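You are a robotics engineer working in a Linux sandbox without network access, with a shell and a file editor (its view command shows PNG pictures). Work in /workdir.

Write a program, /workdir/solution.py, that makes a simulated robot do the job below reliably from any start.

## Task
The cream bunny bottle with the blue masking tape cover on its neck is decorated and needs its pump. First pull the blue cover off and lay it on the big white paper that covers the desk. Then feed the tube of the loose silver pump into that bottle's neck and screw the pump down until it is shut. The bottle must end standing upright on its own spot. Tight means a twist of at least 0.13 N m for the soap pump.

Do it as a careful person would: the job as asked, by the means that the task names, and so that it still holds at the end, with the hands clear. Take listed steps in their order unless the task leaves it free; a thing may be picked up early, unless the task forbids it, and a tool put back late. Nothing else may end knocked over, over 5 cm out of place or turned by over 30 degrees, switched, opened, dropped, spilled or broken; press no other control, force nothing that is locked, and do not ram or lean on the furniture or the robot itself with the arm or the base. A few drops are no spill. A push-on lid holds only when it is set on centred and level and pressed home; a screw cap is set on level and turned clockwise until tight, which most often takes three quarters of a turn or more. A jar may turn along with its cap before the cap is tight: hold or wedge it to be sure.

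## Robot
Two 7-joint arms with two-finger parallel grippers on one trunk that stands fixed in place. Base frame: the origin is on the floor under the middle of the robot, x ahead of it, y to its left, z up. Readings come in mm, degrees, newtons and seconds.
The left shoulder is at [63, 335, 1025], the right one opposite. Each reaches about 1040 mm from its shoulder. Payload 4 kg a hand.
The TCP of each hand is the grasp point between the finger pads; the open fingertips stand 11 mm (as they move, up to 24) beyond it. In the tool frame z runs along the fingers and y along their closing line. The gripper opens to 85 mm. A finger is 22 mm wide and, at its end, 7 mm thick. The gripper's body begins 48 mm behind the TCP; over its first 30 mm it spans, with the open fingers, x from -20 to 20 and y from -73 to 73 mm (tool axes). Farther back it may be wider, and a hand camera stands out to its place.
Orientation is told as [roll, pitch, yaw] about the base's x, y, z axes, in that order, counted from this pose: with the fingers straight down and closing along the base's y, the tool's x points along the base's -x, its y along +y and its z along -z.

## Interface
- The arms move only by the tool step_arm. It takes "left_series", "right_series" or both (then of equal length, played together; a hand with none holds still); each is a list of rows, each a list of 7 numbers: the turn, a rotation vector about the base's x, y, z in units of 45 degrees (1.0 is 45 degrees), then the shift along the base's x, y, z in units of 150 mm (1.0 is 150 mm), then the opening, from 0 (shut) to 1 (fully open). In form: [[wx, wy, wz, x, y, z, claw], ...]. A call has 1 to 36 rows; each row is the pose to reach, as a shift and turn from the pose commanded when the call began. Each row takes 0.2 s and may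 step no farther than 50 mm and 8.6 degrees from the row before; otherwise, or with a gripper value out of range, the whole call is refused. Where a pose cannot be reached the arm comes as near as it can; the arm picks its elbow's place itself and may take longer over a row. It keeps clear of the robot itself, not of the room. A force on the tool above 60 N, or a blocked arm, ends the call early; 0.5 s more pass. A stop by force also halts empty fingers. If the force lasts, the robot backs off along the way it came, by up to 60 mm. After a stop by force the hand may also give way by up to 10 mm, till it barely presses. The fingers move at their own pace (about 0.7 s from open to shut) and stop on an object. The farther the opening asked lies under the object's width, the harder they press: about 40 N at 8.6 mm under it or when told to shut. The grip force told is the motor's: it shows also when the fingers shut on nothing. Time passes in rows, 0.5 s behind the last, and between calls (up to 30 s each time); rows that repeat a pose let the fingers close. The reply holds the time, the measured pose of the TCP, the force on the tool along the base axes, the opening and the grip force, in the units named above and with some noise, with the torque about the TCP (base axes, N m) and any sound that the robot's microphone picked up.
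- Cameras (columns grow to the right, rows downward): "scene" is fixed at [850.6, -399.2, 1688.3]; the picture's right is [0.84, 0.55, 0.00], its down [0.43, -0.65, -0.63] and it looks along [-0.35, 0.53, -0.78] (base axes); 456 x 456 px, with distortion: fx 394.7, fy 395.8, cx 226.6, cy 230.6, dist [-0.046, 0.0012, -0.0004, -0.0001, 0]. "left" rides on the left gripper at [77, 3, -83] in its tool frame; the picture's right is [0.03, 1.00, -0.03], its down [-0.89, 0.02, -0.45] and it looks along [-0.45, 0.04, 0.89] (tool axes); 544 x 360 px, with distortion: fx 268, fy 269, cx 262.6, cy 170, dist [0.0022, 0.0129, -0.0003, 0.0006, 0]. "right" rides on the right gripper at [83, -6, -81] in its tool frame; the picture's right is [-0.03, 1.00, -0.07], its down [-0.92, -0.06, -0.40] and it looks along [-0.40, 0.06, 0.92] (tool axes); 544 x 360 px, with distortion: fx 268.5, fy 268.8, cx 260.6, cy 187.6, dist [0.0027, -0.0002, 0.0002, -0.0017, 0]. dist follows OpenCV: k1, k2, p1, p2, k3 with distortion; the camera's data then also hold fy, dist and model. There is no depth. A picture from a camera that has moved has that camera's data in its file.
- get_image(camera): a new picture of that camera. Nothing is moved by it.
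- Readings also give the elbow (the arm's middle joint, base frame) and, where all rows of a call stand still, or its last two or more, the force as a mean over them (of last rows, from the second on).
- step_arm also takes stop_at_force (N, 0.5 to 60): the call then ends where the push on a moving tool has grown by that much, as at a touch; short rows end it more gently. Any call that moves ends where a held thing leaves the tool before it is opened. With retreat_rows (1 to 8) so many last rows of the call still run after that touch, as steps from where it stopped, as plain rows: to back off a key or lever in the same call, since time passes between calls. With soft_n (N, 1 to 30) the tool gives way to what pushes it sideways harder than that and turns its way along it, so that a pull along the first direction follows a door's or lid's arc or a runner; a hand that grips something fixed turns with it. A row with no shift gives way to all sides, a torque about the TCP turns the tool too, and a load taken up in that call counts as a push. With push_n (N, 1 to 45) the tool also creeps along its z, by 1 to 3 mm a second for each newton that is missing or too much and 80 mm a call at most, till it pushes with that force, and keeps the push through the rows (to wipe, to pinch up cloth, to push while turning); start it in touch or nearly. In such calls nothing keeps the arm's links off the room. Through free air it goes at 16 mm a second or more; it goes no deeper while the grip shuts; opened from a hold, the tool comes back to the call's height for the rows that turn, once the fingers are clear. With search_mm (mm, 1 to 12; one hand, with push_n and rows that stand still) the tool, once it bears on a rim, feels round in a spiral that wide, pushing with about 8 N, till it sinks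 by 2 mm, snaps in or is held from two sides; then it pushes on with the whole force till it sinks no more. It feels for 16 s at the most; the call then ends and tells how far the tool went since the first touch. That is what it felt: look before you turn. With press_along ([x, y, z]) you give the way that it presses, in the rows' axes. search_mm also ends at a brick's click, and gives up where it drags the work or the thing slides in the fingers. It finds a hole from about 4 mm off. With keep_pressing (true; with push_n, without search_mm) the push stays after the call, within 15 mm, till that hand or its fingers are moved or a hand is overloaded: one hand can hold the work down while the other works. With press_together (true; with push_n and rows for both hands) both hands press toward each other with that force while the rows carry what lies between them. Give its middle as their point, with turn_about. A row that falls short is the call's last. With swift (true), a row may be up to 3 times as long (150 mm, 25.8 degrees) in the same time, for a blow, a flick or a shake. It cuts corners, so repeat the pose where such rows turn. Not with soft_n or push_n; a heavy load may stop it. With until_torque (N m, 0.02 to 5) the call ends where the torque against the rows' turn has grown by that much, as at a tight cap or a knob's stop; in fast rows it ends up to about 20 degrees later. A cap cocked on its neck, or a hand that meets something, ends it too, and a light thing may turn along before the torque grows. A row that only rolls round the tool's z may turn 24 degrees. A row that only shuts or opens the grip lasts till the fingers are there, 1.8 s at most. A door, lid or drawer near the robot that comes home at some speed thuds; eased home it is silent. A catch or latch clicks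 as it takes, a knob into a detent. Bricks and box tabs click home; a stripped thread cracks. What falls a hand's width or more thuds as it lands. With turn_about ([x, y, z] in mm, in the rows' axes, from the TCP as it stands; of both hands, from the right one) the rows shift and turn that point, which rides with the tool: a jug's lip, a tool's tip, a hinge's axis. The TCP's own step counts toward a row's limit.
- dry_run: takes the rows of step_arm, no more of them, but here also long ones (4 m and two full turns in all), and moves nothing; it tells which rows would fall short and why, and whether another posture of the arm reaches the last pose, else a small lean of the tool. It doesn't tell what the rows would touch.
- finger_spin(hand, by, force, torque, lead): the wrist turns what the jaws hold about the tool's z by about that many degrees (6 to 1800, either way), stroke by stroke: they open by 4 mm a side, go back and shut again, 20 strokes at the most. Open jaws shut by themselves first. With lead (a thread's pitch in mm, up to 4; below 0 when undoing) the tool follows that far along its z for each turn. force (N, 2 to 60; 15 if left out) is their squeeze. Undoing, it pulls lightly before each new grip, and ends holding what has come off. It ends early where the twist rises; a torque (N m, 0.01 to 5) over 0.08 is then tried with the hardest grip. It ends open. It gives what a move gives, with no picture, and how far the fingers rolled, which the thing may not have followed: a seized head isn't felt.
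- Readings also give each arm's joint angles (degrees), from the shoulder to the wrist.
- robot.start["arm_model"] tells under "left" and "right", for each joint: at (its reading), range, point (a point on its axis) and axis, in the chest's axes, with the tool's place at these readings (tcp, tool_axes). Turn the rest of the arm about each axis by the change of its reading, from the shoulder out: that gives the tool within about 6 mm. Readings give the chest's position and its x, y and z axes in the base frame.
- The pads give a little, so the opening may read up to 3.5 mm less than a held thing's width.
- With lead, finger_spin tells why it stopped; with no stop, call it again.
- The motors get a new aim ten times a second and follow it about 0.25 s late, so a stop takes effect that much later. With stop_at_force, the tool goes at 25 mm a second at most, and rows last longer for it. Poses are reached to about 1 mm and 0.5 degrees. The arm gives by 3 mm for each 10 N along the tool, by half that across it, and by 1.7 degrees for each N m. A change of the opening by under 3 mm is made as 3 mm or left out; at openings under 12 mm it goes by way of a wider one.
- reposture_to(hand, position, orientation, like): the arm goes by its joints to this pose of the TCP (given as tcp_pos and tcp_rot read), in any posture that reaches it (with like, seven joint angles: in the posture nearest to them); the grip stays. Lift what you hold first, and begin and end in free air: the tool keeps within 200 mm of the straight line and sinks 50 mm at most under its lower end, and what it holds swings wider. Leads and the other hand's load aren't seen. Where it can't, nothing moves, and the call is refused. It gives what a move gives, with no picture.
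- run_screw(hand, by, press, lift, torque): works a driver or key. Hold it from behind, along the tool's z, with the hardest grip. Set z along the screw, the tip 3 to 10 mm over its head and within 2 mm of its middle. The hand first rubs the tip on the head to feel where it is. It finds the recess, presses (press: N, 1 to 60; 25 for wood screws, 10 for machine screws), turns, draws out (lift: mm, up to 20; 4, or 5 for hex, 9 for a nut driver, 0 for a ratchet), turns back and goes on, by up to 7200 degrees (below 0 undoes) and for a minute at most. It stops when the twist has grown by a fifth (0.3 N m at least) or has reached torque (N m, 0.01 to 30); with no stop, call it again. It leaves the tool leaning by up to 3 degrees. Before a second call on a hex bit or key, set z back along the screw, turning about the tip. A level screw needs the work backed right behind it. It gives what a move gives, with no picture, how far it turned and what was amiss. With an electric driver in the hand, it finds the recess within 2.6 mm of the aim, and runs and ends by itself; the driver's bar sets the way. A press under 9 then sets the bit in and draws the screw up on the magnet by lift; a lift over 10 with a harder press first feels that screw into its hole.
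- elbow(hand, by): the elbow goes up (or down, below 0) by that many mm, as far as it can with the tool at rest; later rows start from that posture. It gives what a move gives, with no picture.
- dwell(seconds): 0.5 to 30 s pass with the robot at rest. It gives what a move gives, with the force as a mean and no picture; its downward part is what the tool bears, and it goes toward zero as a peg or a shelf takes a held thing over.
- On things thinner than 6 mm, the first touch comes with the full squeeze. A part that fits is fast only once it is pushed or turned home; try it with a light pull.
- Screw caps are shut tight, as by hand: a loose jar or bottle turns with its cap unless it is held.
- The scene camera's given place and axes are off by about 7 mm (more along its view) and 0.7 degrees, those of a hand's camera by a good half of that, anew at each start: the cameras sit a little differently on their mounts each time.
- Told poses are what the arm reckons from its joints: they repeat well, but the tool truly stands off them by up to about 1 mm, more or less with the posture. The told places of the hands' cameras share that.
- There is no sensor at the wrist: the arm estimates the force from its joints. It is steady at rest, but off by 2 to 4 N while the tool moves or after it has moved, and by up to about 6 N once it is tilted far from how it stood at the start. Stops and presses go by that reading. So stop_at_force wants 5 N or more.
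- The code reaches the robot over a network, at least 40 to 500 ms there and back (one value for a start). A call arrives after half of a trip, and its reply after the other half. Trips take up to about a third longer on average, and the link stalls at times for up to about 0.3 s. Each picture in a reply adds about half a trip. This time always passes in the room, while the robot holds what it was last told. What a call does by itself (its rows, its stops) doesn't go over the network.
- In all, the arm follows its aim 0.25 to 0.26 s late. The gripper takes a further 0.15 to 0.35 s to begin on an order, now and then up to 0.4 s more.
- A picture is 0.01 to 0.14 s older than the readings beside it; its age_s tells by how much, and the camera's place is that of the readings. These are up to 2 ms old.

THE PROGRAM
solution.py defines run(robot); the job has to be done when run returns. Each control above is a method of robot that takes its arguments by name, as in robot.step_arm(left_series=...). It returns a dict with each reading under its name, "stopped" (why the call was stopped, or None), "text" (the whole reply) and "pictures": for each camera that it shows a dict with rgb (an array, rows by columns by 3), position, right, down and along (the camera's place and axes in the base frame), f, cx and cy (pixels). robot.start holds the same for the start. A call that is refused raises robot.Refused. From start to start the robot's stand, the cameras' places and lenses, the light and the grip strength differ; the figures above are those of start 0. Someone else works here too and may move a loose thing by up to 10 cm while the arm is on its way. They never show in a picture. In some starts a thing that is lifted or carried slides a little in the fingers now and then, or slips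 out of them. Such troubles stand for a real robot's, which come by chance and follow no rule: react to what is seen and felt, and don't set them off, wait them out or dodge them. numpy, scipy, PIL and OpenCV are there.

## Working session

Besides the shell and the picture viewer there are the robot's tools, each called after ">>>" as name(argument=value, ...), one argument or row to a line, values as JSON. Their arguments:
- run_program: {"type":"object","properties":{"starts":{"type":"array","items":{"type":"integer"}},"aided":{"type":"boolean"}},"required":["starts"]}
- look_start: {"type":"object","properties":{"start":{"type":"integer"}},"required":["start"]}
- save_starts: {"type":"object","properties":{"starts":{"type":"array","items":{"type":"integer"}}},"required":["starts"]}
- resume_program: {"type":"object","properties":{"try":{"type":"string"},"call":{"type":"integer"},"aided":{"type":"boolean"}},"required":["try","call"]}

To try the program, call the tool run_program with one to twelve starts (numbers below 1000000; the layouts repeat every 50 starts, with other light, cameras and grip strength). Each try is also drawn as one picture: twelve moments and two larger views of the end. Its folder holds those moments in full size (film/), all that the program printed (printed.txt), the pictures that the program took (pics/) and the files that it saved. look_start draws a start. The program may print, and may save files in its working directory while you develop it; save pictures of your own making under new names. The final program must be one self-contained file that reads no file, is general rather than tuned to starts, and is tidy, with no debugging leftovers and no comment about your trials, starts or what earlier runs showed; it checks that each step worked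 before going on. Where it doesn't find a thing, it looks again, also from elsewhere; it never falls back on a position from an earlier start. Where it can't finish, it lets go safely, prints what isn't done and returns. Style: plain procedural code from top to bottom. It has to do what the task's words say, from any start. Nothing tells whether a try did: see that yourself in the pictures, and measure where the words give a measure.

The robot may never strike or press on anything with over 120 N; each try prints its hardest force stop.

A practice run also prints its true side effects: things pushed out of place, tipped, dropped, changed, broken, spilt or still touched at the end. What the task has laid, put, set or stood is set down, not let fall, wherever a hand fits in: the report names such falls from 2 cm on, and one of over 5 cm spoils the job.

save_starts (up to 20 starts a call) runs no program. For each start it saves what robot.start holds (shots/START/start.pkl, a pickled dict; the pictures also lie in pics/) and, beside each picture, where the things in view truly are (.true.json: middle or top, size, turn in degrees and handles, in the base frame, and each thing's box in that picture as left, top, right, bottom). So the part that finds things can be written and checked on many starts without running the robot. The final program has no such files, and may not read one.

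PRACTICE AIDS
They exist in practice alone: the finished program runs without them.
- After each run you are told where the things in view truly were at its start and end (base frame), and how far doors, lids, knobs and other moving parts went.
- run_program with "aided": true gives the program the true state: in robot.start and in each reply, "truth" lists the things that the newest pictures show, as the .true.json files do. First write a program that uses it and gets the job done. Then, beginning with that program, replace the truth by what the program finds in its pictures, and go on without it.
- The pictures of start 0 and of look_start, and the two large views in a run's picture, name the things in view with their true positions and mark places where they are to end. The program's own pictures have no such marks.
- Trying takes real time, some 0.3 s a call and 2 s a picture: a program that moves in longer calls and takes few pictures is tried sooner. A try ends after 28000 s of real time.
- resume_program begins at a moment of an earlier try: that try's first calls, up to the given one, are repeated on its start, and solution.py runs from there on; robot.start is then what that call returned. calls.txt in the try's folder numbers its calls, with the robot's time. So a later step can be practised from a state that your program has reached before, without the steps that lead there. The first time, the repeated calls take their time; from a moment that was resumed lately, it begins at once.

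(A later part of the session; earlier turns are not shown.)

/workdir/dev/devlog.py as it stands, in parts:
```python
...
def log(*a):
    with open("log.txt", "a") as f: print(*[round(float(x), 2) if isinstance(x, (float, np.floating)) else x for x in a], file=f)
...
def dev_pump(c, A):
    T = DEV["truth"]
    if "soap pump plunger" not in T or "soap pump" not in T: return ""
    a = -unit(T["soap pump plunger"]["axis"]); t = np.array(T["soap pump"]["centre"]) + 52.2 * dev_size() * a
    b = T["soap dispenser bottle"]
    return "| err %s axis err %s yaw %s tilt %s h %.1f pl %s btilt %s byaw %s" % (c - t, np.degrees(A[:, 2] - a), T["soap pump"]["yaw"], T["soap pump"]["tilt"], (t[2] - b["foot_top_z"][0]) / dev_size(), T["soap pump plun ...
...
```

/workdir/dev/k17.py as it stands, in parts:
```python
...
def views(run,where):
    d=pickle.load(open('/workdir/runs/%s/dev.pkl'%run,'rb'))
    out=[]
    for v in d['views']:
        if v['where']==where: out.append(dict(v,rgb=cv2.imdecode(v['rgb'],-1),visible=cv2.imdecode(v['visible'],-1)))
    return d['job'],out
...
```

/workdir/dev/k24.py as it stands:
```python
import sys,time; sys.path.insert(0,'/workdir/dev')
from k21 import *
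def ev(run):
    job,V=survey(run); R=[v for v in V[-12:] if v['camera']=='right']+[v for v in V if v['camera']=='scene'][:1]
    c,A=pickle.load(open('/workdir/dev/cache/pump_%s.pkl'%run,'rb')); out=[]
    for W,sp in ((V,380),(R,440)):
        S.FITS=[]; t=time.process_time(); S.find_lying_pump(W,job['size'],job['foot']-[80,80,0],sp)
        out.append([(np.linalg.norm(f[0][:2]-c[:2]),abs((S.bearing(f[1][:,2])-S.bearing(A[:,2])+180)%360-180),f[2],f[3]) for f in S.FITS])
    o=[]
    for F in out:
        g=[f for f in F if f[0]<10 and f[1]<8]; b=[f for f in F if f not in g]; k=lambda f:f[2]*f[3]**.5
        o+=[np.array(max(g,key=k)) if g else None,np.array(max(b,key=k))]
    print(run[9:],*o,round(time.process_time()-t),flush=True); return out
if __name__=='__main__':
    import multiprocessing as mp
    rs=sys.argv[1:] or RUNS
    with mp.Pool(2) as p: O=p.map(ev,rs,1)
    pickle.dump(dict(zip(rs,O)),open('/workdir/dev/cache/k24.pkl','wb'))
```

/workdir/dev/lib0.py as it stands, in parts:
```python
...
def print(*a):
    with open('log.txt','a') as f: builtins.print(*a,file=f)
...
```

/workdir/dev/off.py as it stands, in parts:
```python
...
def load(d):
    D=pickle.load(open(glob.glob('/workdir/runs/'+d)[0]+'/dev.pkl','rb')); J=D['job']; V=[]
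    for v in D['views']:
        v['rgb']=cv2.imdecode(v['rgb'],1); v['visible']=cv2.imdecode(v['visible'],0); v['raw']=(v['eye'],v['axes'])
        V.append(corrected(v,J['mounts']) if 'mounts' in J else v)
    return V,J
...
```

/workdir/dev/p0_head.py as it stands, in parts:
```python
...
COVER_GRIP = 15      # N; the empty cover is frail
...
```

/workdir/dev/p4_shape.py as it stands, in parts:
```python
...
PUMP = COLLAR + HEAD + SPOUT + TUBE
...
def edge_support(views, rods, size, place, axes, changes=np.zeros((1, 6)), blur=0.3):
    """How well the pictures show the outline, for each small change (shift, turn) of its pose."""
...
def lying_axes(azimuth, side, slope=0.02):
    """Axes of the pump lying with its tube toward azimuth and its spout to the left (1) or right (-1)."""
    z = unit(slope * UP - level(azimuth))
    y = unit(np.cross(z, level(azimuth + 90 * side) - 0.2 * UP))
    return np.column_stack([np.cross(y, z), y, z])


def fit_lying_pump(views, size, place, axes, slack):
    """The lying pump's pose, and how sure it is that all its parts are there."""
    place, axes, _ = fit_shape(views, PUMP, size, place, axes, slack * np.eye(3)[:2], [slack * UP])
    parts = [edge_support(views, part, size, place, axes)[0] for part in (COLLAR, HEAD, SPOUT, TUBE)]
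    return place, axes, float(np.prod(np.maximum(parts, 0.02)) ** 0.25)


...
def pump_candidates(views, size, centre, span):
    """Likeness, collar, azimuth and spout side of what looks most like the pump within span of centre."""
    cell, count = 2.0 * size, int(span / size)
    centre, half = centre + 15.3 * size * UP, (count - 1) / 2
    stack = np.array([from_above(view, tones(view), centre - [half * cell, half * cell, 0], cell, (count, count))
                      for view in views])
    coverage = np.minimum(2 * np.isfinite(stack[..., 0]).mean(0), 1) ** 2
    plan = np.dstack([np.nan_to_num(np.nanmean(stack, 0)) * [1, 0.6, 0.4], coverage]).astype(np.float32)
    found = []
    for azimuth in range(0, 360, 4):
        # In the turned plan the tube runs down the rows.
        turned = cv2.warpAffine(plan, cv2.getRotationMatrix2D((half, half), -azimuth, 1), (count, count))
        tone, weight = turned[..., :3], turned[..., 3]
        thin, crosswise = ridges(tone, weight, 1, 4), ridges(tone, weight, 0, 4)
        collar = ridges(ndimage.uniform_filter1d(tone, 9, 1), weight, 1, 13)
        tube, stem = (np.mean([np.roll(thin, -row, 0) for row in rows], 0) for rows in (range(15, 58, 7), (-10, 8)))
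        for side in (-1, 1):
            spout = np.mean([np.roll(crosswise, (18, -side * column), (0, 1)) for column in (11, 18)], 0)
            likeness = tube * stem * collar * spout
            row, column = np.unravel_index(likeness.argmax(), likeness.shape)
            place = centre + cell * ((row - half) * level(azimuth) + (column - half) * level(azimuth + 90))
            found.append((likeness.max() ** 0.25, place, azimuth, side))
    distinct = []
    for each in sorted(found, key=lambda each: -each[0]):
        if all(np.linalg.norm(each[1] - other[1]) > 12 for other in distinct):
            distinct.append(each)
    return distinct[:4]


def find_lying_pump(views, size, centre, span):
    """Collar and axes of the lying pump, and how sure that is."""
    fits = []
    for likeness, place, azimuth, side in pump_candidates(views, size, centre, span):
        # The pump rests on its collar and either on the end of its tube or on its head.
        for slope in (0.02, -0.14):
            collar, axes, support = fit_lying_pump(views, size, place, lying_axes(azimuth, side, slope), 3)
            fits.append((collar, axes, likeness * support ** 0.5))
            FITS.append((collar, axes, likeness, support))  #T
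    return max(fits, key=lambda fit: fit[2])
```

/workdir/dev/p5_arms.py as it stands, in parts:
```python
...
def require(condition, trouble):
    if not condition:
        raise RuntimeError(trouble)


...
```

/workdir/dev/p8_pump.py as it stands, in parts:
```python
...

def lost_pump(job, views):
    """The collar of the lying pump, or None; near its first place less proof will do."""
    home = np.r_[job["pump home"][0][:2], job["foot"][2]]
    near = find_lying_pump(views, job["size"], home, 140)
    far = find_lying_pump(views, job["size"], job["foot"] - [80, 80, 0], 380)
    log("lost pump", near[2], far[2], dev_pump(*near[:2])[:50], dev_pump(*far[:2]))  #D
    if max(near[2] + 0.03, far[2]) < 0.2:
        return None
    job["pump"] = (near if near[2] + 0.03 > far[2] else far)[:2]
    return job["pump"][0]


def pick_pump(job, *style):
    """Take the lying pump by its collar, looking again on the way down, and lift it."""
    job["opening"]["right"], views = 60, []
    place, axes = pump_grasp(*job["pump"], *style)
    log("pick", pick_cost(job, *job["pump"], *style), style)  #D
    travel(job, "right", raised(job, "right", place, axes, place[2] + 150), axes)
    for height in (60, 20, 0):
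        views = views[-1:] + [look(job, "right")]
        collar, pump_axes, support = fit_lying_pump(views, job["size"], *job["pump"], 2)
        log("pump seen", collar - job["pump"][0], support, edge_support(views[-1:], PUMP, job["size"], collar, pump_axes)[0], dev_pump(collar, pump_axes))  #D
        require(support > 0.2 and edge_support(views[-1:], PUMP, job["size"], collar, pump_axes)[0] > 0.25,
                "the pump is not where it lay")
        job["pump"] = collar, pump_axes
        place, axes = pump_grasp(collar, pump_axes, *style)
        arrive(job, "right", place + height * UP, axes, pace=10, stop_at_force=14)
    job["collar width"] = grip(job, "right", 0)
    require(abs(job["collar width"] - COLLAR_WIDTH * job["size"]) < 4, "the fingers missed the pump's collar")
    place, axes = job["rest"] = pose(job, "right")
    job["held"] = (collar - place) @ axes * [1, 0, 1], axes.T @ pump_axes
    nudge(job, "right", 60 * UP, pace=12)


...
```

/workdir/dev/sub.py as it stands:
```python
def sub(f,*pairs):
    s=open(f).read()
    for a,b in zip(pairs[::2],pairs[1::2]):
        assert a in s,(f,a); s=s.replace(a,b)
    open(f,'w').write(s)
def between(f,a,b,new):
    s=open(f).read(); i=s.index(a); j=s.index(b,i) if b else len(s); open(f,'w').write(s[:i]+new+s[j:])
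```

```bash
cd /workdir && (export OMP_NUM_THREADS=1 OPENBLAS_NUM_THREADS=1; nohup python3 dev/k24.py > dev/k24.out 2>&1 &) ; cat dev/p9_run.py; sed -n 1,110p dev/p6_plan.py; sed -n 140,330p dev/p8_pump.py
```

```text
# ---------------------------------------------------------------- the job

def leave_bottle(job):
    """Take the left hand away, and see that the bottle stands on its spot."""
    let_go(job, "left")
    job["pump"] = on_bottle(job, COLLAR_SHUT), job["pump"][1]
    measure_standing_pump(job)
    require(np.linalg.norm(job["pump"][0] - on_bottle(job, COLLAR_SHUT)) < 15, "the bottle is off its spot")


def free_right_hand(job):
    """Put down what the right hand still carries, and take the hand away."""
    if job["rest"] is not None and holding(job, "right"):
        place, axes = job["rest"]
        if np.linalg.norm((pose(job, "right")[0] - place)[:2]) > 15:
            with contextlib.suppress(RuntimeError, job["robot"].Refused):
                travel(job, "right", place + 60 * UP, axes, load=70)
        nudge(job, "right", (place[2] - 12 - pose(job, "right")[0][2]) * UP, pace=2, stop_at_force=7)
    job["rest"] = None
    let_go(job, "right")


def keep_trying(job, step, tries):
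    for _ in range(tries - 1):
        try:
            return step(job)
        except (RuntimeError, job["robot"].Refused) as trouble:
            print("Trying again, as", trouble)
            log("TROUBLE", trouble)  #D
        free_right_hand(job)
    return step(job)


def clear_away(job):
    """Let go with both hands and draw them up and back, well clear of the work."""
    free_right_hand(job)
    let_go(job, "left")
    for hand, side in reversed(SIDES):
        place = on_bottle(job, COVER_MIDDLE) + [-240, side * 180 - 40, 300]
        with contextlib.suppress(RuntimeError, job["robot"].Refused):
            swing_over(job, hand, place, attitude(-side * 30, 50), place[2])


def run(robot):
    warnings.simplefilter("ignore")
    job = {"robot": robot, "now": robot.start, "model": robot.start["arm_model"],
           "chest": np.array(robot.start["chest position"], float), "opening": {"left": 85, "right": 85},
           "covered": True, "pump is": "as found", "rest": None, "turned": 0, "squeeze": 6, "pinch": COVER_GRIP}
    dev_start(job)  #D
    steps = [("finding the bottle", survey, 1),
             ("laying the cover on the paper", move_cover, 6),
             ("feeding the pump into the neck", insert_pump, 6),
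             ("screwing the pump shut", screw_pump, 3),
             ("leaving the bottle upright on its spot", leave_bottle, 1),
             ("the last check of the cover", check_cover, 3)]
    try:
        while steps:
            keep_trying(job, *steps[0][1:])
            steps.pop(0)
        print("Done.")
    except (RuntimeError, ValueError, robot.Refused) as trouble:
        print(f"Stopped, as {trouble}. Not done: " + "; ".join(step[0] for step in steps) + ".")
    except Exception:  #D
        dev_crash()  #D
    if "foot" in job:
        clear_away(job)
    dev_end(job)  #D
# ---------------------------------------------------------------- looking round and finding room

# Balls (x, y, z, radius) in the tool frame that fill a hand, its camera and the wrist.
HAND_BALLS = np.array(
    [(x, side * y, z, radius) for side in (-1, 1)
     for x, y, z, radius in ((0, 36, -10, 13), (0, 48, -45, 20), (0, 45, -75, 22), (0, 25, -310, 50),
                             (-38, 20, -104, 18), (-38, 20, -122, 18), (62, 20, -168, 28))]
    + [(0, 0, -z, 47) for z in range(105, 340, 30)] + [(88, 0, -102, 30)], float)
# Balls (share of the way from the wrist to the elbow, radius) that fill the forearm.
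FOREARM_BALLS = np.array([(0.15, 55), (0.3, 55), (0.5, 55), (0.75, 55)])


def first_look(job):
    """Raise the hands and turn their cameras about till the blue cover is seen; gives its rough place."""
    height = job["chest"][2] + 215
    glide(job, {hand: (raised(job, hand, *pose(job, hand), height), pose(job, hand)[1]) for hand in HANDS})
    glide(job, {hand: (np.array([450, side * 200, height]), attitude(0, 75, False)) for hand, side in SIDES})
    views = [look(job, hand) for hand in HANDS]
    for ahead, aside, azimuth in ((560, 280, 0), (620, 170, 0), (560, 280, -35), (560, 280, 35)):
        for hand, side in SIDES:
            swing_over(job, hand, np.array([ahead, side * aside, height]), attitude(azimuth - 18 * side, 38), height)
        views += [look(job, camera) for camera in HANDS + ("scene",)]
        cover = find_cover(views, needed=3, slack=3)
        if cover is not None:
            return cover, views
    raise RuntimeError("no bottle with a blue cover is to be seen")


def look_round(job, centre, sides=SIDES):
    """Views from the hands as they circle high above a point."""
    views = []
    for back, aside, up, azimuth, pitch in ((220, 140, 315, 30, 55), (380, 170, 350, 8, 32), (360, 450, 340, 40, 30),
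                                            (230, 330, 320, 5, 55), (130, 450, 280, 60, 32), (80, 240, 260, 45, 45)):
        for hand, side in sides:
            if gap(job, hand) < 80:
                grip(job, hand, 85)
            place = centre + [-back, side * aside - 60, up]
            swing_over(job, hand, place, attitude(-side * azimuth, pitch), place[2])
            views.append(look(job, hand))
    return views


def on_bottle(job, height):
    """The point of the bottle's axis at a height given for the standard size."""
    return job["foot"] + height * job["size"] * UP


def survey(job):
    """Look at the desk from many sides; find the bottle, the pump and the free room."""
    if "mounts" in job:
        views = look_round(job, on_bottle(job, COVER_MIDDLE)) + [look(job, "scene")]
    else:
        cover, views = first_look(job)
        views += look_round(job, cover)
        job["mounts"] = calibrate(views)
        views = [corrected(view, job["mounts"]) for view in views]
    cover = find_cover(views, needed=3)
    require(cover is not None, "the views of the blue cover do not agree")
    job["foot"] = np.array([cover[0], cover[1], find_desk_height(views, cover)])
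    job["size"] = (cover[2] - job["foot"][2]) / COVER_MIDDLE
    job["desk"] = map_desk(views, job["foot"], job["size"])
    job["space"] = free_space(job)
    job["pump"] = job["pump home"] = find_lying_pump(views, job["size"], job["foot"] - [80, 80, 0], 320)[:2]
    dev_survey(job, views)  #D


def search(job, find, name):
    """Look round for a thing that has gone astray; the left hand leaves the bottle if it is in the way."""
    for _ in range(2):
        sides = SIDES[1:] if holding(job, "left") else SIDES
        place = find(look_round(job, on_bottle(job, COVER_MIDDLE), sides) + [look(job, "scene")])
        log("search", name, None if place is None else place - job["foot"])  #D
        if holding(job, "left") and (place is None or place[1] > job["foot"][1] - 60):
            let_go(job, "left")
        if place is not None:
            return place
    raise RuntimeError(f"the {name} is nowhere to be seen")


def free_space(job):
    """Distances to the nearest standing thing, the bottle aside, on a grid above the desk."""
    desk = job["desk"]
    heights = np.where(np.linalg.norm(desk["places"] - job["foot"], axis=2) > 70, desk["heights"], 0)
    levels = np.arange(0, 360, desk["cell"])
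    return desk["cell"] * ndimage.distance_transform_edt(np.maximum(levels, 35) > heights[..., None])


def arm_balls(job, hand, place, axes):
    """Middles of the balls that fill the hand and, with the elbow up, the forearm."""
    wrist = place - WRIST * axes[:, 2]
    back = job["chest"] + job["model"][hand]["point"][1] - wrist
    span = np.linalg.norm(back)
    along = min(FOREARM, (FOREARM ** 2 - UPPER_ARM ** 2 + span ** 2) / (2 * span))
    forearm = along * back / span + np.sqrt(FOREARM ** 2 - along ** 2) * unit(UP - back * back[2] / span ** 2)
    return np.vstack([place + HAND_BALLS[:, :3] @ axes.T, wrist + FOREARM_BALLS[:, :1] * forearm])


def crowding(job, hand, poses, mind_bottle=False):
    """A cost that grows as the arm, in these poses, nears other things or the end of its reach."""
    balls = np.array([arm_balls(job, hand, *each) for each in poses])
    cells = (balls - job["desk"]["corner"]) / job["desk"]["cell"]
    clear = ndimage.map_coordinates(job["space"], np.moveaxis(cells, -1, 0), order=1, cval=200)
    if mind_bottle:
        offsets = balls - job["foot"]
        beside = np.linalg.norm(offsets[..., :2], axis=2) - 42 * job["size"]
        clear = np.minimum(clear, np.maximum(beside, offsets[..., 2] - NECK_TOP * job["size"]))
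    lack = max(0, 30 - (clear - np.r_[HAND_BALLS[:, 3], FOREARM_BALLS[:, 1]]).min())
    return 0.1 * lack ** 2 + 30 * max(np.linalg.norm(overreach(job, hand, *each)) for each in poses)


            measure_held_pump(job)
            arrive(job, "right", *upright_pose(job, mouth + (length + height) * UP + aside), pace=10)
        if not nudge(job, "right", -40 * UP, pace=3, stop_at_force=7):
            measure_held_pump(job)
            collar, pump_axes = held_pump(job)
            inside = np.linalg.norm(np.cross(mouth - collar, pump_axes[:, 2])) < 11
            log("tube off", np.linalg.norm(np.cross(mouth - collar, pump_axes[:, 2])))  #D
            if inside and not move(job, "right", *upright_pose(job, mouth + 60 * UP), pace=5, stop_at_force=8):
                return
        nudge(job, "right", (mouth[2] + length + 25 - held_pump(job)[0][2]) * UP, pace=10)
    raise RuntimeError("the tube does not go into the neck")


def pump_on_neck(job):
    """Look whether a pump that has left the fingers stands in the neck."""
    job["pump"] = job["mouth"], np.eye(3)
    with contextlib.suppress(RuntimeError):
        stand_back(job)
        job["turned"] = 0
        return True
    rise(job, "right")
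    return False


def insert_pump(job):
    """Fetch the pump and feed its tube into the neck, till the collar rests on it."""
    if job["pump is"] == "taken" and pump_on_neck(job):
        return
    if job["pump is"] != "as found":
        job["pump is"] = "astray"
        search(job, lambda views: lost_pump(job, views), "pump")
        if pick_cost(job, *job["pump"]) > pick_cost(job, *job["pump home"]) + 60 or not holding(job, "left"):
            fetch_pump(job)
    hold_bottle(job)
    if job["mouth"] is None:
        job["stroke"] = choose_stroke(job)
        job["mouth"] = measure_mouth(job)
    job["pump is"] = "astray"
    pick_pump(job)
    job["pump is"] = "taken"
    feed_tube(job)
    seat_collar(job)


def seated(job):
    """Whether the collar stands level and has sunk over the rim."""
    collar, pump_axes = job["pump"]
    return collar[2] < job["mouth"][2] + 2.5 and pump_axes[2, 2] > np.cos(np.radians(7))


def lower_collar(job, lean):
    """See from above the neck how the pump is held, and lower it till it bears."""
    collar, pump_axes = held_pump(job)
    job["rest"] = pose(job, "right")[0] + job["mouth"] - collar, pose(job, "right")[1]
    nudge(job, "right", max(0, job["mouth"][2] + 60 - collar[2]) * pump_axes[:, 2], pace=4, stop_at_force=8)
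    measure_held_pump(job)
    for height, pace in ((55, 4), (30, 4), (-8, 1.5)):
        move(job, "right", *upright_pose(job, job["mouth"] + height * UP, lean), pace=pace, stop_at_force=7)
        require(holding(job, "right"), "the pump slipped out of the fingers")
    job["pump"], job["rest"] = held_pump(job), None
    log("depth", (held_pump(job)[0] - job["mouth"]) / job["size"])  #D


def seat_collar(job):
    """Press the gripped collar lightly and feel round till it sinks; failing that, wider and at other leans."""
    for width, lean in ((4, 0), (7, 2), (7, -2), (10, 0), (8, 4), (8, -4)):
        if not seated(job):
            lower_collar(job, lean)
        if seated(job):
            nudge(job, "right", -6 * UP, pace=1, stop_at_force=6)
        else:
            follow(job, {"right": [pose(job, "right")] * 3}, push_n=8, search_mm=width, press_along=[0, 0, -1])
        job["pump"], job["turned"] = held_pump(job), 0
        look(job, "right"); log("depth", (held_pump(job)[0] - job["mouth"]) / job["size"], dev_pump(*job["pump"]))  #D
        if seated(job):
            return
    raise RuntimeError("the pump's collar does not sink onto the neck")


# ---------------------------------------------------------------- screwing it down

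def fit_standing_pump(views, size, expected, collar, slack, lean):
    collar = fit_shape(views, COLLAR + HEAD, size, collar, turn(lean), np.diag([slack, slack, 3]))[0]
    axes = max(turn(lean) @ turn(np.outer(range(0, 360, 3), UP)), key=lambda each: (
        edge_support(views, SPOUT, size, collar, each, blur=1)[0] + 0.05 * each[:, 0] @ expected[:, 0]))
    sway = 1 + 0.15 * np.linalg.norm(lean)
    return fit_shape(views, COLLAR + HEAD + SPOUT, size, collar, axes, np.eye(3), np.diag([sway, sway, 3]))


def measure_standing_pump(job):
    """See how high the pump stands on the neck, whether it leans on the rim, and where its spout points."""
    views, fits = [look(job, "right")], []
    upright = [(job["pump"][0], slack, 0 * UP) for slack in (1.5, 5, 10)]
    leaning = [(job["mouth"] + 4 * (UP + level(a)), 2, 15 * level(a + 90)) for a in range(0, 360, 30)]
    for guess in upright + leaning:
        collar, axes, support = fit_standing_pump(views, job["size"], job["pump"][1], *guess)
        log("standing", collar - job["mouth"], np.degrees(axes[:2, 2]), support, wrapped(bearing(job["pump"][1][:, 0]) - bearing(axes[:, 0])), dev_pump(collar, axes))  #D
        fits.append((support - 0.05 * bool(fits), collar, axes))
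        if fits[-1][0] > 0.45:
            break
    support, collar, axes = max(fits, key=lambda fit: fit[0])
    require(support > 0.33, "the pump is not to be seen on the neck")
    job["turned"] += wrapped(bearing(job["pump"][1][:, 0]) - bearing(axes[:, 0]))
    job["pump"] = collar, axes


def note_turn(job, angle):
    job["turned"] += angle
    job["pump"] = job["pump"][0] - THREAD_LEAD * angle / 360 * UP, turn(-angle * UP) @ job["pump"][1]


def twist(job, hand):
    """The torque about the bottle's axis that a hand feels."""
    lever = (pose(job, hand)[0] - job["mouth"]) / 1000
    return job["now"][hand + "_wrist_torque"][2] + np.cross(lever, job["now"][hand + "_force"])[2]


def twist_between_hands(job):
    """The peak clockwise torque from pump to bottle, with the offset that the readings have in this pose."""
    readings = []
    for _ in range(4):
        job["now"] = job["robot"].dwell(seconds=0.5)
        readings.append((twist(job, "right") - twist(job, "left")) / 2)
    log("twists", np.array(readings))  #D
    return max(readings)


def turn_collar(job, angle, **options):
    """Swing the gripping hand clockwise round the neck; gives the reason if it was stopped."""
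    place, axes = pose(job, "right")
    centre = place + axes @ (job["held"][0] * [1, 0, 1])
    path = [(centre + turn(-a * UP) @ (place - centre) - THREAD_LEAD * a / 360 * UP, turn(-a * UP) @ axes)
            for a in np.linspace(0, angle, int(abs(angle) / 1.5) + 2)[1:]]
    stopped = follow(job, {"right": path}, **options)
    note_turn(job, bearing(axes[:, 2]) - bearing(pose(job, "right")[1][:, 2]))
    log("turned", job["turned"], twist(job, "left"), twist(job, "right"), job["now"]["left_force"], job["now"]["right_gripper_force"])  #D
    return stopped


def clear_of_spout(job, azimuth, more=0):
    return collar_grasp(job["pump"][0], azimuth, SPOUT_REACH * job["size"] + 10 + more)


def stand_back(job):
    """Draw the open hand clear of the spout, swing it back to where a stroke begins, and look."""
    first, azimuth = job["stroke"][0], bearing(pose(job, "right")[1][:, 2])
    grip(job, "right", job["collar width"] + 14)
    if pose(job, "right")[0][2] > job["pump"][0][2] + 80:
        travel(job, "right", *clear_of_spout(job, first, 10))
        azimuth = first
    move(job, "right", *clear_of_spout(job, azimuth), pace=15)
    follow(job, {"right": [clear_of_spout(job, a) for a in np.linspace(azimuth, first, 12)]})
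    measure_standing_pump(job)


def take_collar(job, azimuths):
    """Grip the collar anew from the first of these sides that the spout leaves free; false if there is none."""
    collar, pump_axes = job["pump"]
    free = [a for a in azimuths if abs(wrapped(a + 180 - bearing(pump_axes[:, 0]))) >= 52]
    if not free:
        return False
    if free[0] < job["stroke"][0]:
        follow(job, {"right": [clear_of_spout(job, a) for a in np.linspace(job["stroke"][0], free[0], 12)]})
    lean = max(0, np.degrees(pump_axes[:, 2] @ level(free[0])) - 2)
    arrive(job, "right", *collar_grasp(collar, free[0], lean=lean), pace=12)
    width = grip(job, "right", max(0, job["collar width"] - job["squeeze"]))
    require(abs(width - job["collar width"]) < 3, "the fingers missed the collar")
    place, axes = pose(job, "right")
    job["held"] = (collar - place) @ axes * [1, 0, 1], axes.T @ pump_axes
    return True


def screw_stroke(job):
    """Turn the gripped collar by one swing of the hand; gives the torque if it came to a stop, else 0."""
    if not seated(job) or job["turned"] > 600:
        seat_collar(job)
    swing, slack = bearing(pose(job, "right")[1][:, 2]) - job["stroke"][1], twist(job, "left")
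    parts, torque = int(np.ceil(swing / 19)), 0
    for _ in range(parts):
        if turn_collar(job, swing / parts, until_torque=0.5) or slack - twist(job, "left") > TIGHT:
            turn_collar(job, 4)
            if slack - twist(job, "left") > TIGHT / 2:
                loaded = twist_between_hands(job)
                grip(job, "right", job["collar width"] + 14)
                torque = loaded - twist_between_hands(job)
                break
    expected = job["turned"]
    stand_back(job)
    if job["turned"] < expected - 10:
        job["squeeze"] += 4
    return torque
```

```bash
cd /workdir && while pgrep -f dev/k24.p[y] >/dev/null; do sleep 10; done; python3 - <<'EOF'
import pickle,numpy as np
np.set_printoptions(precision=2,suppress=True,linewidth=200)
D=pickle.load(open('dev/cache/k24.pkl','rb'))
for p in (0.5,0.75,1):
  for w in (0,1):
    rows=[]
    for r,O in D.items():
        F=O[w]; g=[f for f in F if f[0]<10 and f[1]<8]; b=[f for f in F if f not in g]; k=lambda f:f[2]*f[3]**p
        rows.append((r,max([k(f) for f in g]+[0]),max(k(f) for f in b)))
    T=np.array([x[1:] for x in rows]); o=np.argsort(T[:,0]/T[:,1])
    print(p,w,'true',np.sort(T[:,0])[:5],'false',np.sort(T[:,1])[-5:],[(rows[i][0][9:],round(T[i,0]/T[i,1],2)) for i in o[:5]])
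EOF
```

```text
Still running in the background as job /tmp/bash_jobs.1000/460d9f8339da (pid 14466).
```

```bash
cat /tmp/bash_jobs.1000/460d9f8339da/stdout /tmp/bash_jobs.1000/460d9f8339da/stderr; cat /workdir/dev/faults.py
```

```text
0.5 0 true [0.29 0.29 0.31 0.32 0.32] false [0.19 0.19 0.2  0.24 0.25] [('89', np.float32(1.36)), ('139', np.float32(1.57)), ('94', np.float32(1.88)), ('163', np.float32(1.9)), ('175', np.float32(1.93))]
0.5 1 true [0.24 0.26 0.27 0.29 0.29] false [0.24 0.24 0.26 0.27 0.27] [('116', np.float32(1.02)), ('175', np.float32(1.19)), ('167', np.float32(1.2)), ('127', np.float32(1.3)), ('163', np.float32(1.32))]
0.75 0 true [0.19 0.2  0.21 0.22 0.22] false [0.11 0.12 0.12 0.14 0.15] [('89', np.float32(1.52)), ('139', np.float32(1.87)), ('163', np.float32(2.15)), ('94', np.float32(2.18)), ('175', np.float32(2.22))]
0.75 1 true [0.15 0.17 0.17 0.19 0.2 ] false [0.15 0.15 0.17 0.17 0.18] [('116', np.float32(0.99)), ('175', np.float32(1.22)), ('167', np.float32(1.27)), ('127', np.float32(1.35)), ('163', np.float32(1.39))]
1 0 true [0.13 0.13 0.14 0.15 0.15] false [0.07 0.07 0.08 0.09 0.09] [('89', np.float32(1.7)), ('139', np.float32(2.22)), ('163', np.float32(2.43)), ('94', np.float32(2.54)), ('175', np.float32(2.55))]
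1 1 true [0.09 0.11 0.11 0.12 0.13] false [0.09 0.1  0.11 0.11 0.12] [('116', np.float32(0.96)), ('175', np.float32(1.25)), ('167', np.float32(1.35)), ('127', np.float32(1.4)), ('163', np.float32(1.45))]

# dev-only fault injection: checks the recovery code
import os
def pick_fault():
    for k in FAULTS:
        try: os.mkdir('/tmp/fault_%s' % k); return k.rstrip('0123456789')
        except FileExistsError: pass
def wrap(name, before=None, after=None, nth=1):
    f = globals()[name]; n = [0]
    def g(job, *a, **k):
        n[0] += 1; me = n[0]
        if before and me == nth: before(job)
        r = f(job, *a, **k)
        if after and me == nth: after(job)
        return r
    globals()[name] = g
def drop(job):
    log("TROUBLE injected drop at", pose(job, "right")[0] - job["foot"]); grip(job, "right", 60); grip(job, "right", 0)
run0 = run
def run(robot):
    k = pick_fault(); print("FAULT", k); log("TROUBLE fault", k)
    if k == 'pumpmoved': wrap('pick_pump', before=lambda j: j.update(pump=(j["pump"][0] + [-40, 60, 0], turn(15 * UP) @ j["pump"][1])))
    if k == 'pumpnudged': wrap('pick_pump', before=lambda j: j.update(pump=(j["pump"][0] + 14 * j["pump"][1][:, 2] * [1, 1, 0], j["pump"][1])))
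    if k == 'bottlemoved': wrap('hold_bottle', before=lambda j: j.update(foot=j["foot"] + [40, -50, 0]))
    if k == 'covertop': wrap('pull_cover', after=lambda j: (nudge(j, "right", np.array([-10, -25., 0])), drop(j)))
    if k == 'coverspot': wrap('set_down', before=drop)
    if k == 'pumplow': wrap('feed_tube', before=drop)
    if k == 'pumphigh': wrap('feed_tube', before=lambda j: (nudge(j, "right", 150 * UP), drop(j)))
    if k == 'pumpturned': wrap('feed_tube', before=lambda j: (move(j, "right", pose(j, "right")[0] + [-90, -20, -30], turn(170 * UP) @ pose(j, "right")[1]), drop(j)))
    if k == 'pumpover': wrap('measure_held_pump', before=drop, nth=2)
    if k == 'pumpbeside': wrap('measure_held_pump', before=lambda j: (nudge(j, "right", np.array([-60, -80., 0])), drop(j)), nth=1)
    if k == 'pumpin': wrap('measure_held_pump', before=drop, nth=3)
    if k == 'rim': wrap('lower_collar', after=lambda j: (drop(j), require(False, "fault")))
    if k == 'fall': wrap('measure_held_pump', before=drop, nth=4)
    if k.startswith('spun'):
        def spun(j):
            nudge(j, "right", 6 * UP); n = len(k) - 3
            for _ in range(n):
                turn_collar(j, j["stroke"][0] - j["stroke"][1] - 3)
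            nudge(j, "right", 3 * level(j["stroke"][0] + 90 * n)); drop(j); require(False, "fault")
        wrap('lower_collar', after=spun)
    if k in ('tiltp', 'tiltm'):
        f = upright_pose; globals()['upright_pose'] = lambda j, c, lean=0: f(j, c, lean + (4 if k == 'tiltp' else -3) * (c[2] < j["mouth"][2] + 58))
    if k == 'mouthoff': wrap('lower_collar', before=lambda j: j.update(mouth=j["mouth"] - 4 * level(j["stroke"][0] + 90)))
    if k == 'creep': wrap('keep_on_spot', before=lambda j: (nudge(j, "left", 9 * level(j["left azimuth"]), pace=2), settle_bottle(j), measure_standing_pump(j)), nth=3)
    if k == 'high':
        f = bottle_grasp; globals()['bottle_grasp'] = lambda j, s: (lambda p, a: (p + 2 * UP, a))(*f(j, s))
    if k == 'mouthlow': wrap('screw_stroke', before=lambda j: j.update(mouth=j["mouth"] - 2.5 * UP, turned=0), nth=4)
    if k == 'late': wrap('seat_collar', before=lambda j: (nudge(j, "right", 4 * UP), turn_collar(j, min(50, j["stroke"][0] - j["stroke"][1] - 3)), nudge(j, "right", -10 * UP, pace=1.5, stop_at_force=7)))
    if k == 'deep':
        def deep(j):
            nudge(j, "right", 4 * UP); turn_collar(j, j["stroke"][0] - j["stroke"][1] - 3); nudge(j, "right", -10 * UP, pace=1.5, stop_at_force=7)
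            f = take_collar; globals()['take_collar'] = lambda job, az: f(job, az[:1])
        wrap('seat_collar', before=deep)
    if k == 'cocked':
        f = screw_stroke; n = [0]
        def g(job):
            n[0] += 1; t = f(job); return 0.6 if n[0] == 2 else t
        globals()['screw_stroke'] = g
    run0(robot)
```

```bash
cd /workdir && python3 - <<'EOF'
import sys; sys.path.insert(0,'dev')
from sub import *
s=open('dev/p4_shape.py').read()
i=s.index("def find_lying_pump")
s=s[:i]+'''def lying_pump_fits(views, size, foot, span):
    """Collar, axes and sureness of each thing round the bottle's foot that may be the lying pump."""
    fits = []
    for likeness, place, azimuth, side in pump_candidates(views, size, foot - [80, 80, 0], span):
        # The pump rests on its collar and either on the end of its tube or on its head.
        for slope in (0.02, -0.14):
            collar, axes, support = fit_lying_pump(views, size, place, lying_axes(azimuth, side, slope), 3)
            fits.append((collar, axes, likeness * support ** 0.75))
    return fits


'''
s=s.replace("return distinct[:4]","return distinct[:5]")
open('dev/p4_shape.py','w').write(s)
sub('dev/p6_plan.py','''find_lying_pump(views, job["size"], job["foot"] - [80, 80, 0], 320)[:2]''','''max(fits, key=lambda fit: fit[2])[:2]''',
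'''    job["pump"] = job["pump home"] =''','''    fits = lying_pump_fits(views, job["size"], job["foot"], 400)
    log("pump fits", np.array([fit[2] for fit in fits]))  #D
    job["pump"] = job["pump home"] =''')
s=open('dev/p8_pump.py').read()
i=s.index("def lost_pump"); j=s.index("def pick_pump")
s=s[:i]+'''def lost_pump(job, views):
    """The lying pump's collar, or None. Less proof will do near its first place, more where a close look missed it."""
    fits = lying_pump_fits(views, job["size"], job["foot"], 500)
    odds = [sureness * (1.25 if np.linalg.norm(collar - job["pump home"][0]) < 130 else 1)
            * 0.75 ** sum(np.linalg.norm(collar - miss) < 20 for miss in job["misses"])
            for collar, _, sureness in fits]
    log("lost pump", np.array(odds), dev_pump(*fits[int(np.argmax(odds))][:2]))  #D
    if max(odds) < 0.15:
        return None
    job["pump"] = fits[int(np.argmax(odds))][:2]
    return job["pump"][0]


'''+s[j:]
s=s.replace('''        require(support > 0.2 and edge_support(views[-1:], PUMP, job["size"], collar, pump_axes)[0] > 0.25,
                "the pump is not where it lay")
''','''        if support < 0.2 or edge_support(views[-1:], PUMP, job["size"], collar, pump_axes)[0] < 0.25:
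            job["misses"].append(job["pump"][0])
            raise RuntimeError("the pump is not where it lay")
''')
open('dev/p8_pump.py','w').write(s)
sub('dev/p9_run.py','''           "covered": True, "pump is": "as found", "rest": None, "turned": 0, "squeeze": 6, "pinch": COVER_GRIP}''',
'''           "covered": True, "pump is": "as found", "misses": [], "rest": None,
           "turned": 0, "squeeze": 6, "pinch": COVER_GRIP}''')
EOF
grep -n "find_lying_pump" dev/*.py | grep -v "^dev/k" | grep -v "^dev/final" | head; python3 dev/build.py; grep -h "pump seen" runs/04[0-8]_*/printed.txt | head -5; cat dev/k18.sh; ls runs | tail -30 | tr '\n' ' '
```

```text
dev/a8.py:6:    p,A,sc=find_lying_pump(V,s,np.array([c[0]-100,c[1]-120,z]),320)
dev/c5.py:9:    c,A,s=S.find_lying_pump(V,j['size'],j['foot']-[80,80,0],320 if lo=='0' else 380); return '%s %.2f %.2f %s %.0fs'%(a,s,A[2,2],S.dev_pump(c,A)[:60],time.process_time()-t)
dev/cand.py:437:def find_lying_pump(views, size, centre, span):
dev/cand.py:719:    job["pump"] = job["pump home"] = find_lying_pump(views, job["size"], job["foot"] - [80, 80, 0], 320)[:2]
dev/cand.py:1028:    near = find_lying_pump(views, job["size"], home, 140)
dev/cand.py:1029:    far = find_lying_pump(views, job["size"], job["foot"] - [80, 80, 0], 380)
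dev/jobs.py:9:            J['pump']=find_lying_pump(V,J['size'],J['foot']-[80,80,0],320)[:2]
1527 lines
# k18.sh RUN N: short log after the injected fault
sed -n '/injected/,$p' /workdir/runs/$1/log.txt | grep -E "^(TROUBLE|standing|depth|held|STROKE)" | awk '/^standing/{last=$0; next} {if(last!="")print last; last=""; print} END{if(last!="")print last}' | sed 's/  */ /g; s/\(\.[0-9]\)[0-9]\([] ]\)/\1\2/g; s/ pl .*btilt/ bt/' | head -$2 | cut -c1-165
047_start114 047_start59 047_start72 047_start92 047_start94 047_start98 048_start102 048_start103 048_start105 048_start107 048_start111 048_start112 048_start114 048_start72 048_start82 048_start92 048_start94 048_start98 049_start165 049_start166 049_start167 049_start168 049_start169 049_start170 049_start171 049_start172 049_start173 049_start174 049_start175 049_start176 
```

```bash
cd /workdir && cat dev/faults.py >> solution.py && echo "FAULTS=['pumpmoved1','pumpmoved2','pumphigh1','pumpmoved3','pumpturned1','pumpbeside1']" >> solution.py && rm -rf /tmp/fault_*
```

```text
(no output)
```

>>> run_program(
  starts=[175,116,164,167,102,114],
  aided=true,
)

```text
start 175: the program ran to its end; ended at 584 s after 260 calls; force stops 0; side effects: none; picture: runs/050_start175/film.png
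truly, at the start (base frame, mm): soap dispenser bottle middle [839.0, 38.0, 800.0], turned -93.0 degrees; wood stain jar lid middle [668.0, 41.0, 833.0], turned 161.0 degrees; wood stain jar middle [668.0, 41.0, 782.0], turned 161.0 degrees; soap pump plunger middle [673.0, -140.0, 742.0], slid to -0.0 (shut 0.0, open 11.0); masking tape cover middle [839.0, 38.0, 865.0], turned -93.0 degrees; soap pump middle [760.0, -145.0, 742.0], turned -93.0 degrees; flat paintbrush middle [786.0, 273.0, 731.0], turned 4.0 degrees
truly, at the end (base frame, mm): soap dispenser bottle middle [839.0, 37.0, 800.0], turned -94.0 degrees; wood stain jar lid middle [668.0, 41.0, 833.0], turned 161.0 degrees; soap pump plunger middle [847.0, 36.0, 900.0], slid to -0.0 (shut 0.0, open 11.0); wood stain jar middle [668.0, 41.0, 782.0], turned 161.0 degrees; soap pump middle [839.0, 37.0, 813.0], turned 79.0 degrees
truly, parts that move: soap pump plunger slides from 0 (shut) to 11 (open) mm: -0 at the start, -0 to -0 on the way, -0 at the end; ink pad lid turns from 0 (shut) to 180 (open) degrees: 180 at the start, 180 to 180 on the way, 180 at the end
FAULT pumpmoved
Trying again, as the pump is not where it lay
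The pump is shut after 361 degrees, with 1.08 N m.
Done.

start 116: the program ran to its end; ended at 610 s after 277 calls; force stops 0; side effects: none; picture: runs/050_start116/film.png
truly, at the start (base frame, mm): soap dispenser bottle middle [838.0, 160.0, 779.0], turned -87.0 degrees; glitter jar lid middle [590.0, 104.0, 819.0], turned -104.0 degrees; glitter jar middle [590.0, 104.0, 766.0], turned -104.0 degrees; wood stain jar lid middle [757.0, -182.0, 815.0], turned 19.0 degrees; masking tape cover middle [838.0, 160.0, 843.0], turned -87.0 degrees; flat paintbrush middle [726.0, 312.0, 713.0], turned 49.0 degrees
truly, at the end (base frame, mm): soap dispenser bottle middle [836.0, 157.0, 779.0], turned -88.0 degrees; glitter jar lid middle [590.0, 104.0, 819.0], turned -104.0 degrees; wood stain jar lid middle [757.0, -182.0, 815.0], turned 19.0 degrees; soap pump plunger middle [845.0, 155.0, 877.0], slid to -0.0 (shut 0.0, open 11.0); glitter jar middle [590.0, 104.0, 766.0], turned -104.0 degrees; soap pump middle [836.0, 157.0, 792.0], turned 77.0 degrees; wood stain jar middle [757.0, -182.0, 764.0], turned 19.0 degrees; kitchen roll middle [892.0, 349.0, 816.0], turned 100.0 degrees
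truly, parts that move: soap pump plunger slides from 0 (shut) to 11 (open) mm: -0 at the start, -0 to -0 on the way, -0 at the end; ink pad lid turns from 0 (shut) to 180 (open) degrees: 180 at the start, 180 to 180 on the way, 180 at the end
FAULT pumpmoved
Trying again, as the pump is not where it lay
The pump is shut after 363 degrees, with 0.62 N m.
Done.

start 164: the program ran to its end; ended at 644 s after 333 calls; force stops 0; side effects: none; picture: runs/050_start164/film.png
truly, at the start (base frame, mm): soap dispenser bottle middle [797.0, 47.0, 781.0], turned -89.0 degrees; kitchen roll middle [609.0, 65.0, 818.0], turned -89.0 degrees; funnel middle [534.0, -346.0, 766.0], turned 19.0 degrees; soap pump plunger middle [649.0, -133.0, 725.0], slid to -0.0 (shut 0.0, open 11.0); masking tape cover middle [797.0, 47.0, 845.0], turned -89.0 degrees; soap pump middle [734.0, -129.0, 725.0], turned -87.0 degrees; flat paintbrush middle [743.0, 166.0, 715.0], turned 7.0 degrees
truly, at the end (base frame, mm): soap dispenser bottle middle [798.0, 48.0, 781.0], turned -89.0 degrees; kitchen roll middle [609.0, 65.0, 818.0], turned -89.0 degrees; soap pump plunger middle [806.0, 46.0, 879.0], slid to -0.0 (shut 0.0, open 11.0); soap pump middle [798.0, 48.0, 794.0], turned 77.0 degrees; funnel middle [534.0, -346.0, 766.0], turned 19.0 degrees
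truly, parts that move: soap pump plunger slides from 0 (shut) to 11 (open) mm: -0 at the start, -0 to -0 on the way, -0 at the end
FAULT pumpmoved
Trying again, as the cover did not come off in the fingers
Trying again, as the pump is not where it lay
The pump is shut after 365 degrees, with 1.25 N m.
Done.

start 167: the program ran to its end; ended at 659 s after 241 calls; force stops 0; side effects: dispenser/tape on the floor; pump was dropped, not set down; dispenser/tape was dropped, not set down; picture: runs/050_start167/film.png
truly, at the start (base frame, mm): soap dispenser bottle middle [779.0, 181.0, 872.0], turned -85.0 degrees; flat paintbrush middle [686.0, 329.0, 797.0], turned -61.0 degrees; masking tape cover middle [779.0, 181.0, 944.0], turned -85.0 degrees; soap pump plunger middle [625.0, -36.0, 808.0], slid to -0.0 (shut 0.0, open 13.0); wood stain jar lid middle [843.0, 377.0, 909.0], turned -76.0 degrees
truly, at the end (base frame, mm): soap dispenser bottle middle [778.0, 180.0, 872.0], turned -85.0 degrees
truly, parts that move: soap pump plunger slides from 0 (shut) to 13 (open) mm: -0 at the start, -0 to -0 on the way, -0 at the end
FAULT pumpbeside
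Trying again, as the pump's collar slipped out of the fingers
Trying again, as the pump is not where it lay
Trying again, as the pump lies out of reach
Trying again, as the pump lies out of reach
Trying again, as the pump lies out of reach
Stopped, as the pump lies out of reach. Not done: feeding the pump into the neck; screwing the pump shut; leaving the bottle upright on its spot; the last check of the cover.

start 102: the program ran to its end; ended at 659 s after 319 calls; force stops 0; side effects: none; picture: runs/050_start102/film.png
truly, at the start (base frame, mm): soap dispenser bottle middle [742.0, 181.0, 798.0], turned -84.0 degrees; soap pump plunger middle [603.0, -19.0, 740.0], slid to -0.0 (shut 0.0, open 11.0); soap pump middle [691.0, -10.0, 740.0], turned -84.0 degrees; masking tape cover middle [742.0, 181.0, 864.0], turned -84.0 degrees; flat paintbrush middle [702.0, 389.0, 729.0], turned -57.0 degrees; wooden stir stick middle [803.0, -218.0, 727.0], turned -10.0 degrees; glitter jar lid middle [915.0, -60.0, 840.0], turned 19.0 degrees; scalloped paper plate middle [653.0, 664.0, 770.0], turned -60.0 degrees
truly, at the end (base frame, mm): soap dispenser bottle middle [742.0, 182.0, 798.0], turned -85.0 degrees; soap pump plunger middle [749.0, 177.0, 899.0], slid to -0.0 (shut 0.0, open 11.0); soap pump middle [742.0, 182.0, 811.0], turned 52.0 degrees
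truly, parts that move: soap pump plunger slides from 0 (shut) to 11 (open) mm: -0 at the start, -0 to -0 on the way, -0 at the end
FAULT pumpturned
Trying again, as the pump's collar slipped out of the fingers
The pump is shut after 375 degrees, with 0.82 N m.
Done.

start 114: the program ran to its end; ended at 626 s after 330 calls; force stops 0; side effects: none; picture: runs/050_start114/film.png
truly, at the start (base frame, mm): soap dispenser bottle middle [797.0, 47.0, 781.0], turned -89.0 degrees; kitchen roll middle [608.0, 65.0, 818.0], turned -89.0 degrees; funnel middle [533.0, -346.0, 766.0], turned 19.0 degrees; soap pump plunger middle [649.0, -133.0, 725.0], slid to -0.0 (shut 0.0, open 11.0); soap pump middle [734.0, -128.0, 725.0], turned -86.0 degrees
truly, at the end (base frame, mm): soap dispenser bottle middle [796.0, 47.0, 781.0], turned -90.0 degrees; kitchen roll middle [608.0, 65.0, 818.0], turned -89.0 degrees; soap pump plunger middle [789.0, 51.0, 879.0], slid to -0.0 (shut 0.0, open 11.0); soap pump middle [796.0, 47.0, 794.0], turned -123.0 degrees; funnel middle [533.0, -346.0, 766.0], turned 19.0 degrees
truly, parts that move: soap pump plunger slides from 0 (shut) to 11 (open) mm: -0 at the start, -0 to -0 on the way, -0 at the end
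FAULT pumphigh
Trying again, as the pump's collar slipped out of the fingers
The pump is shut after 356 degrees, with 1.75 N m.
Done.
```

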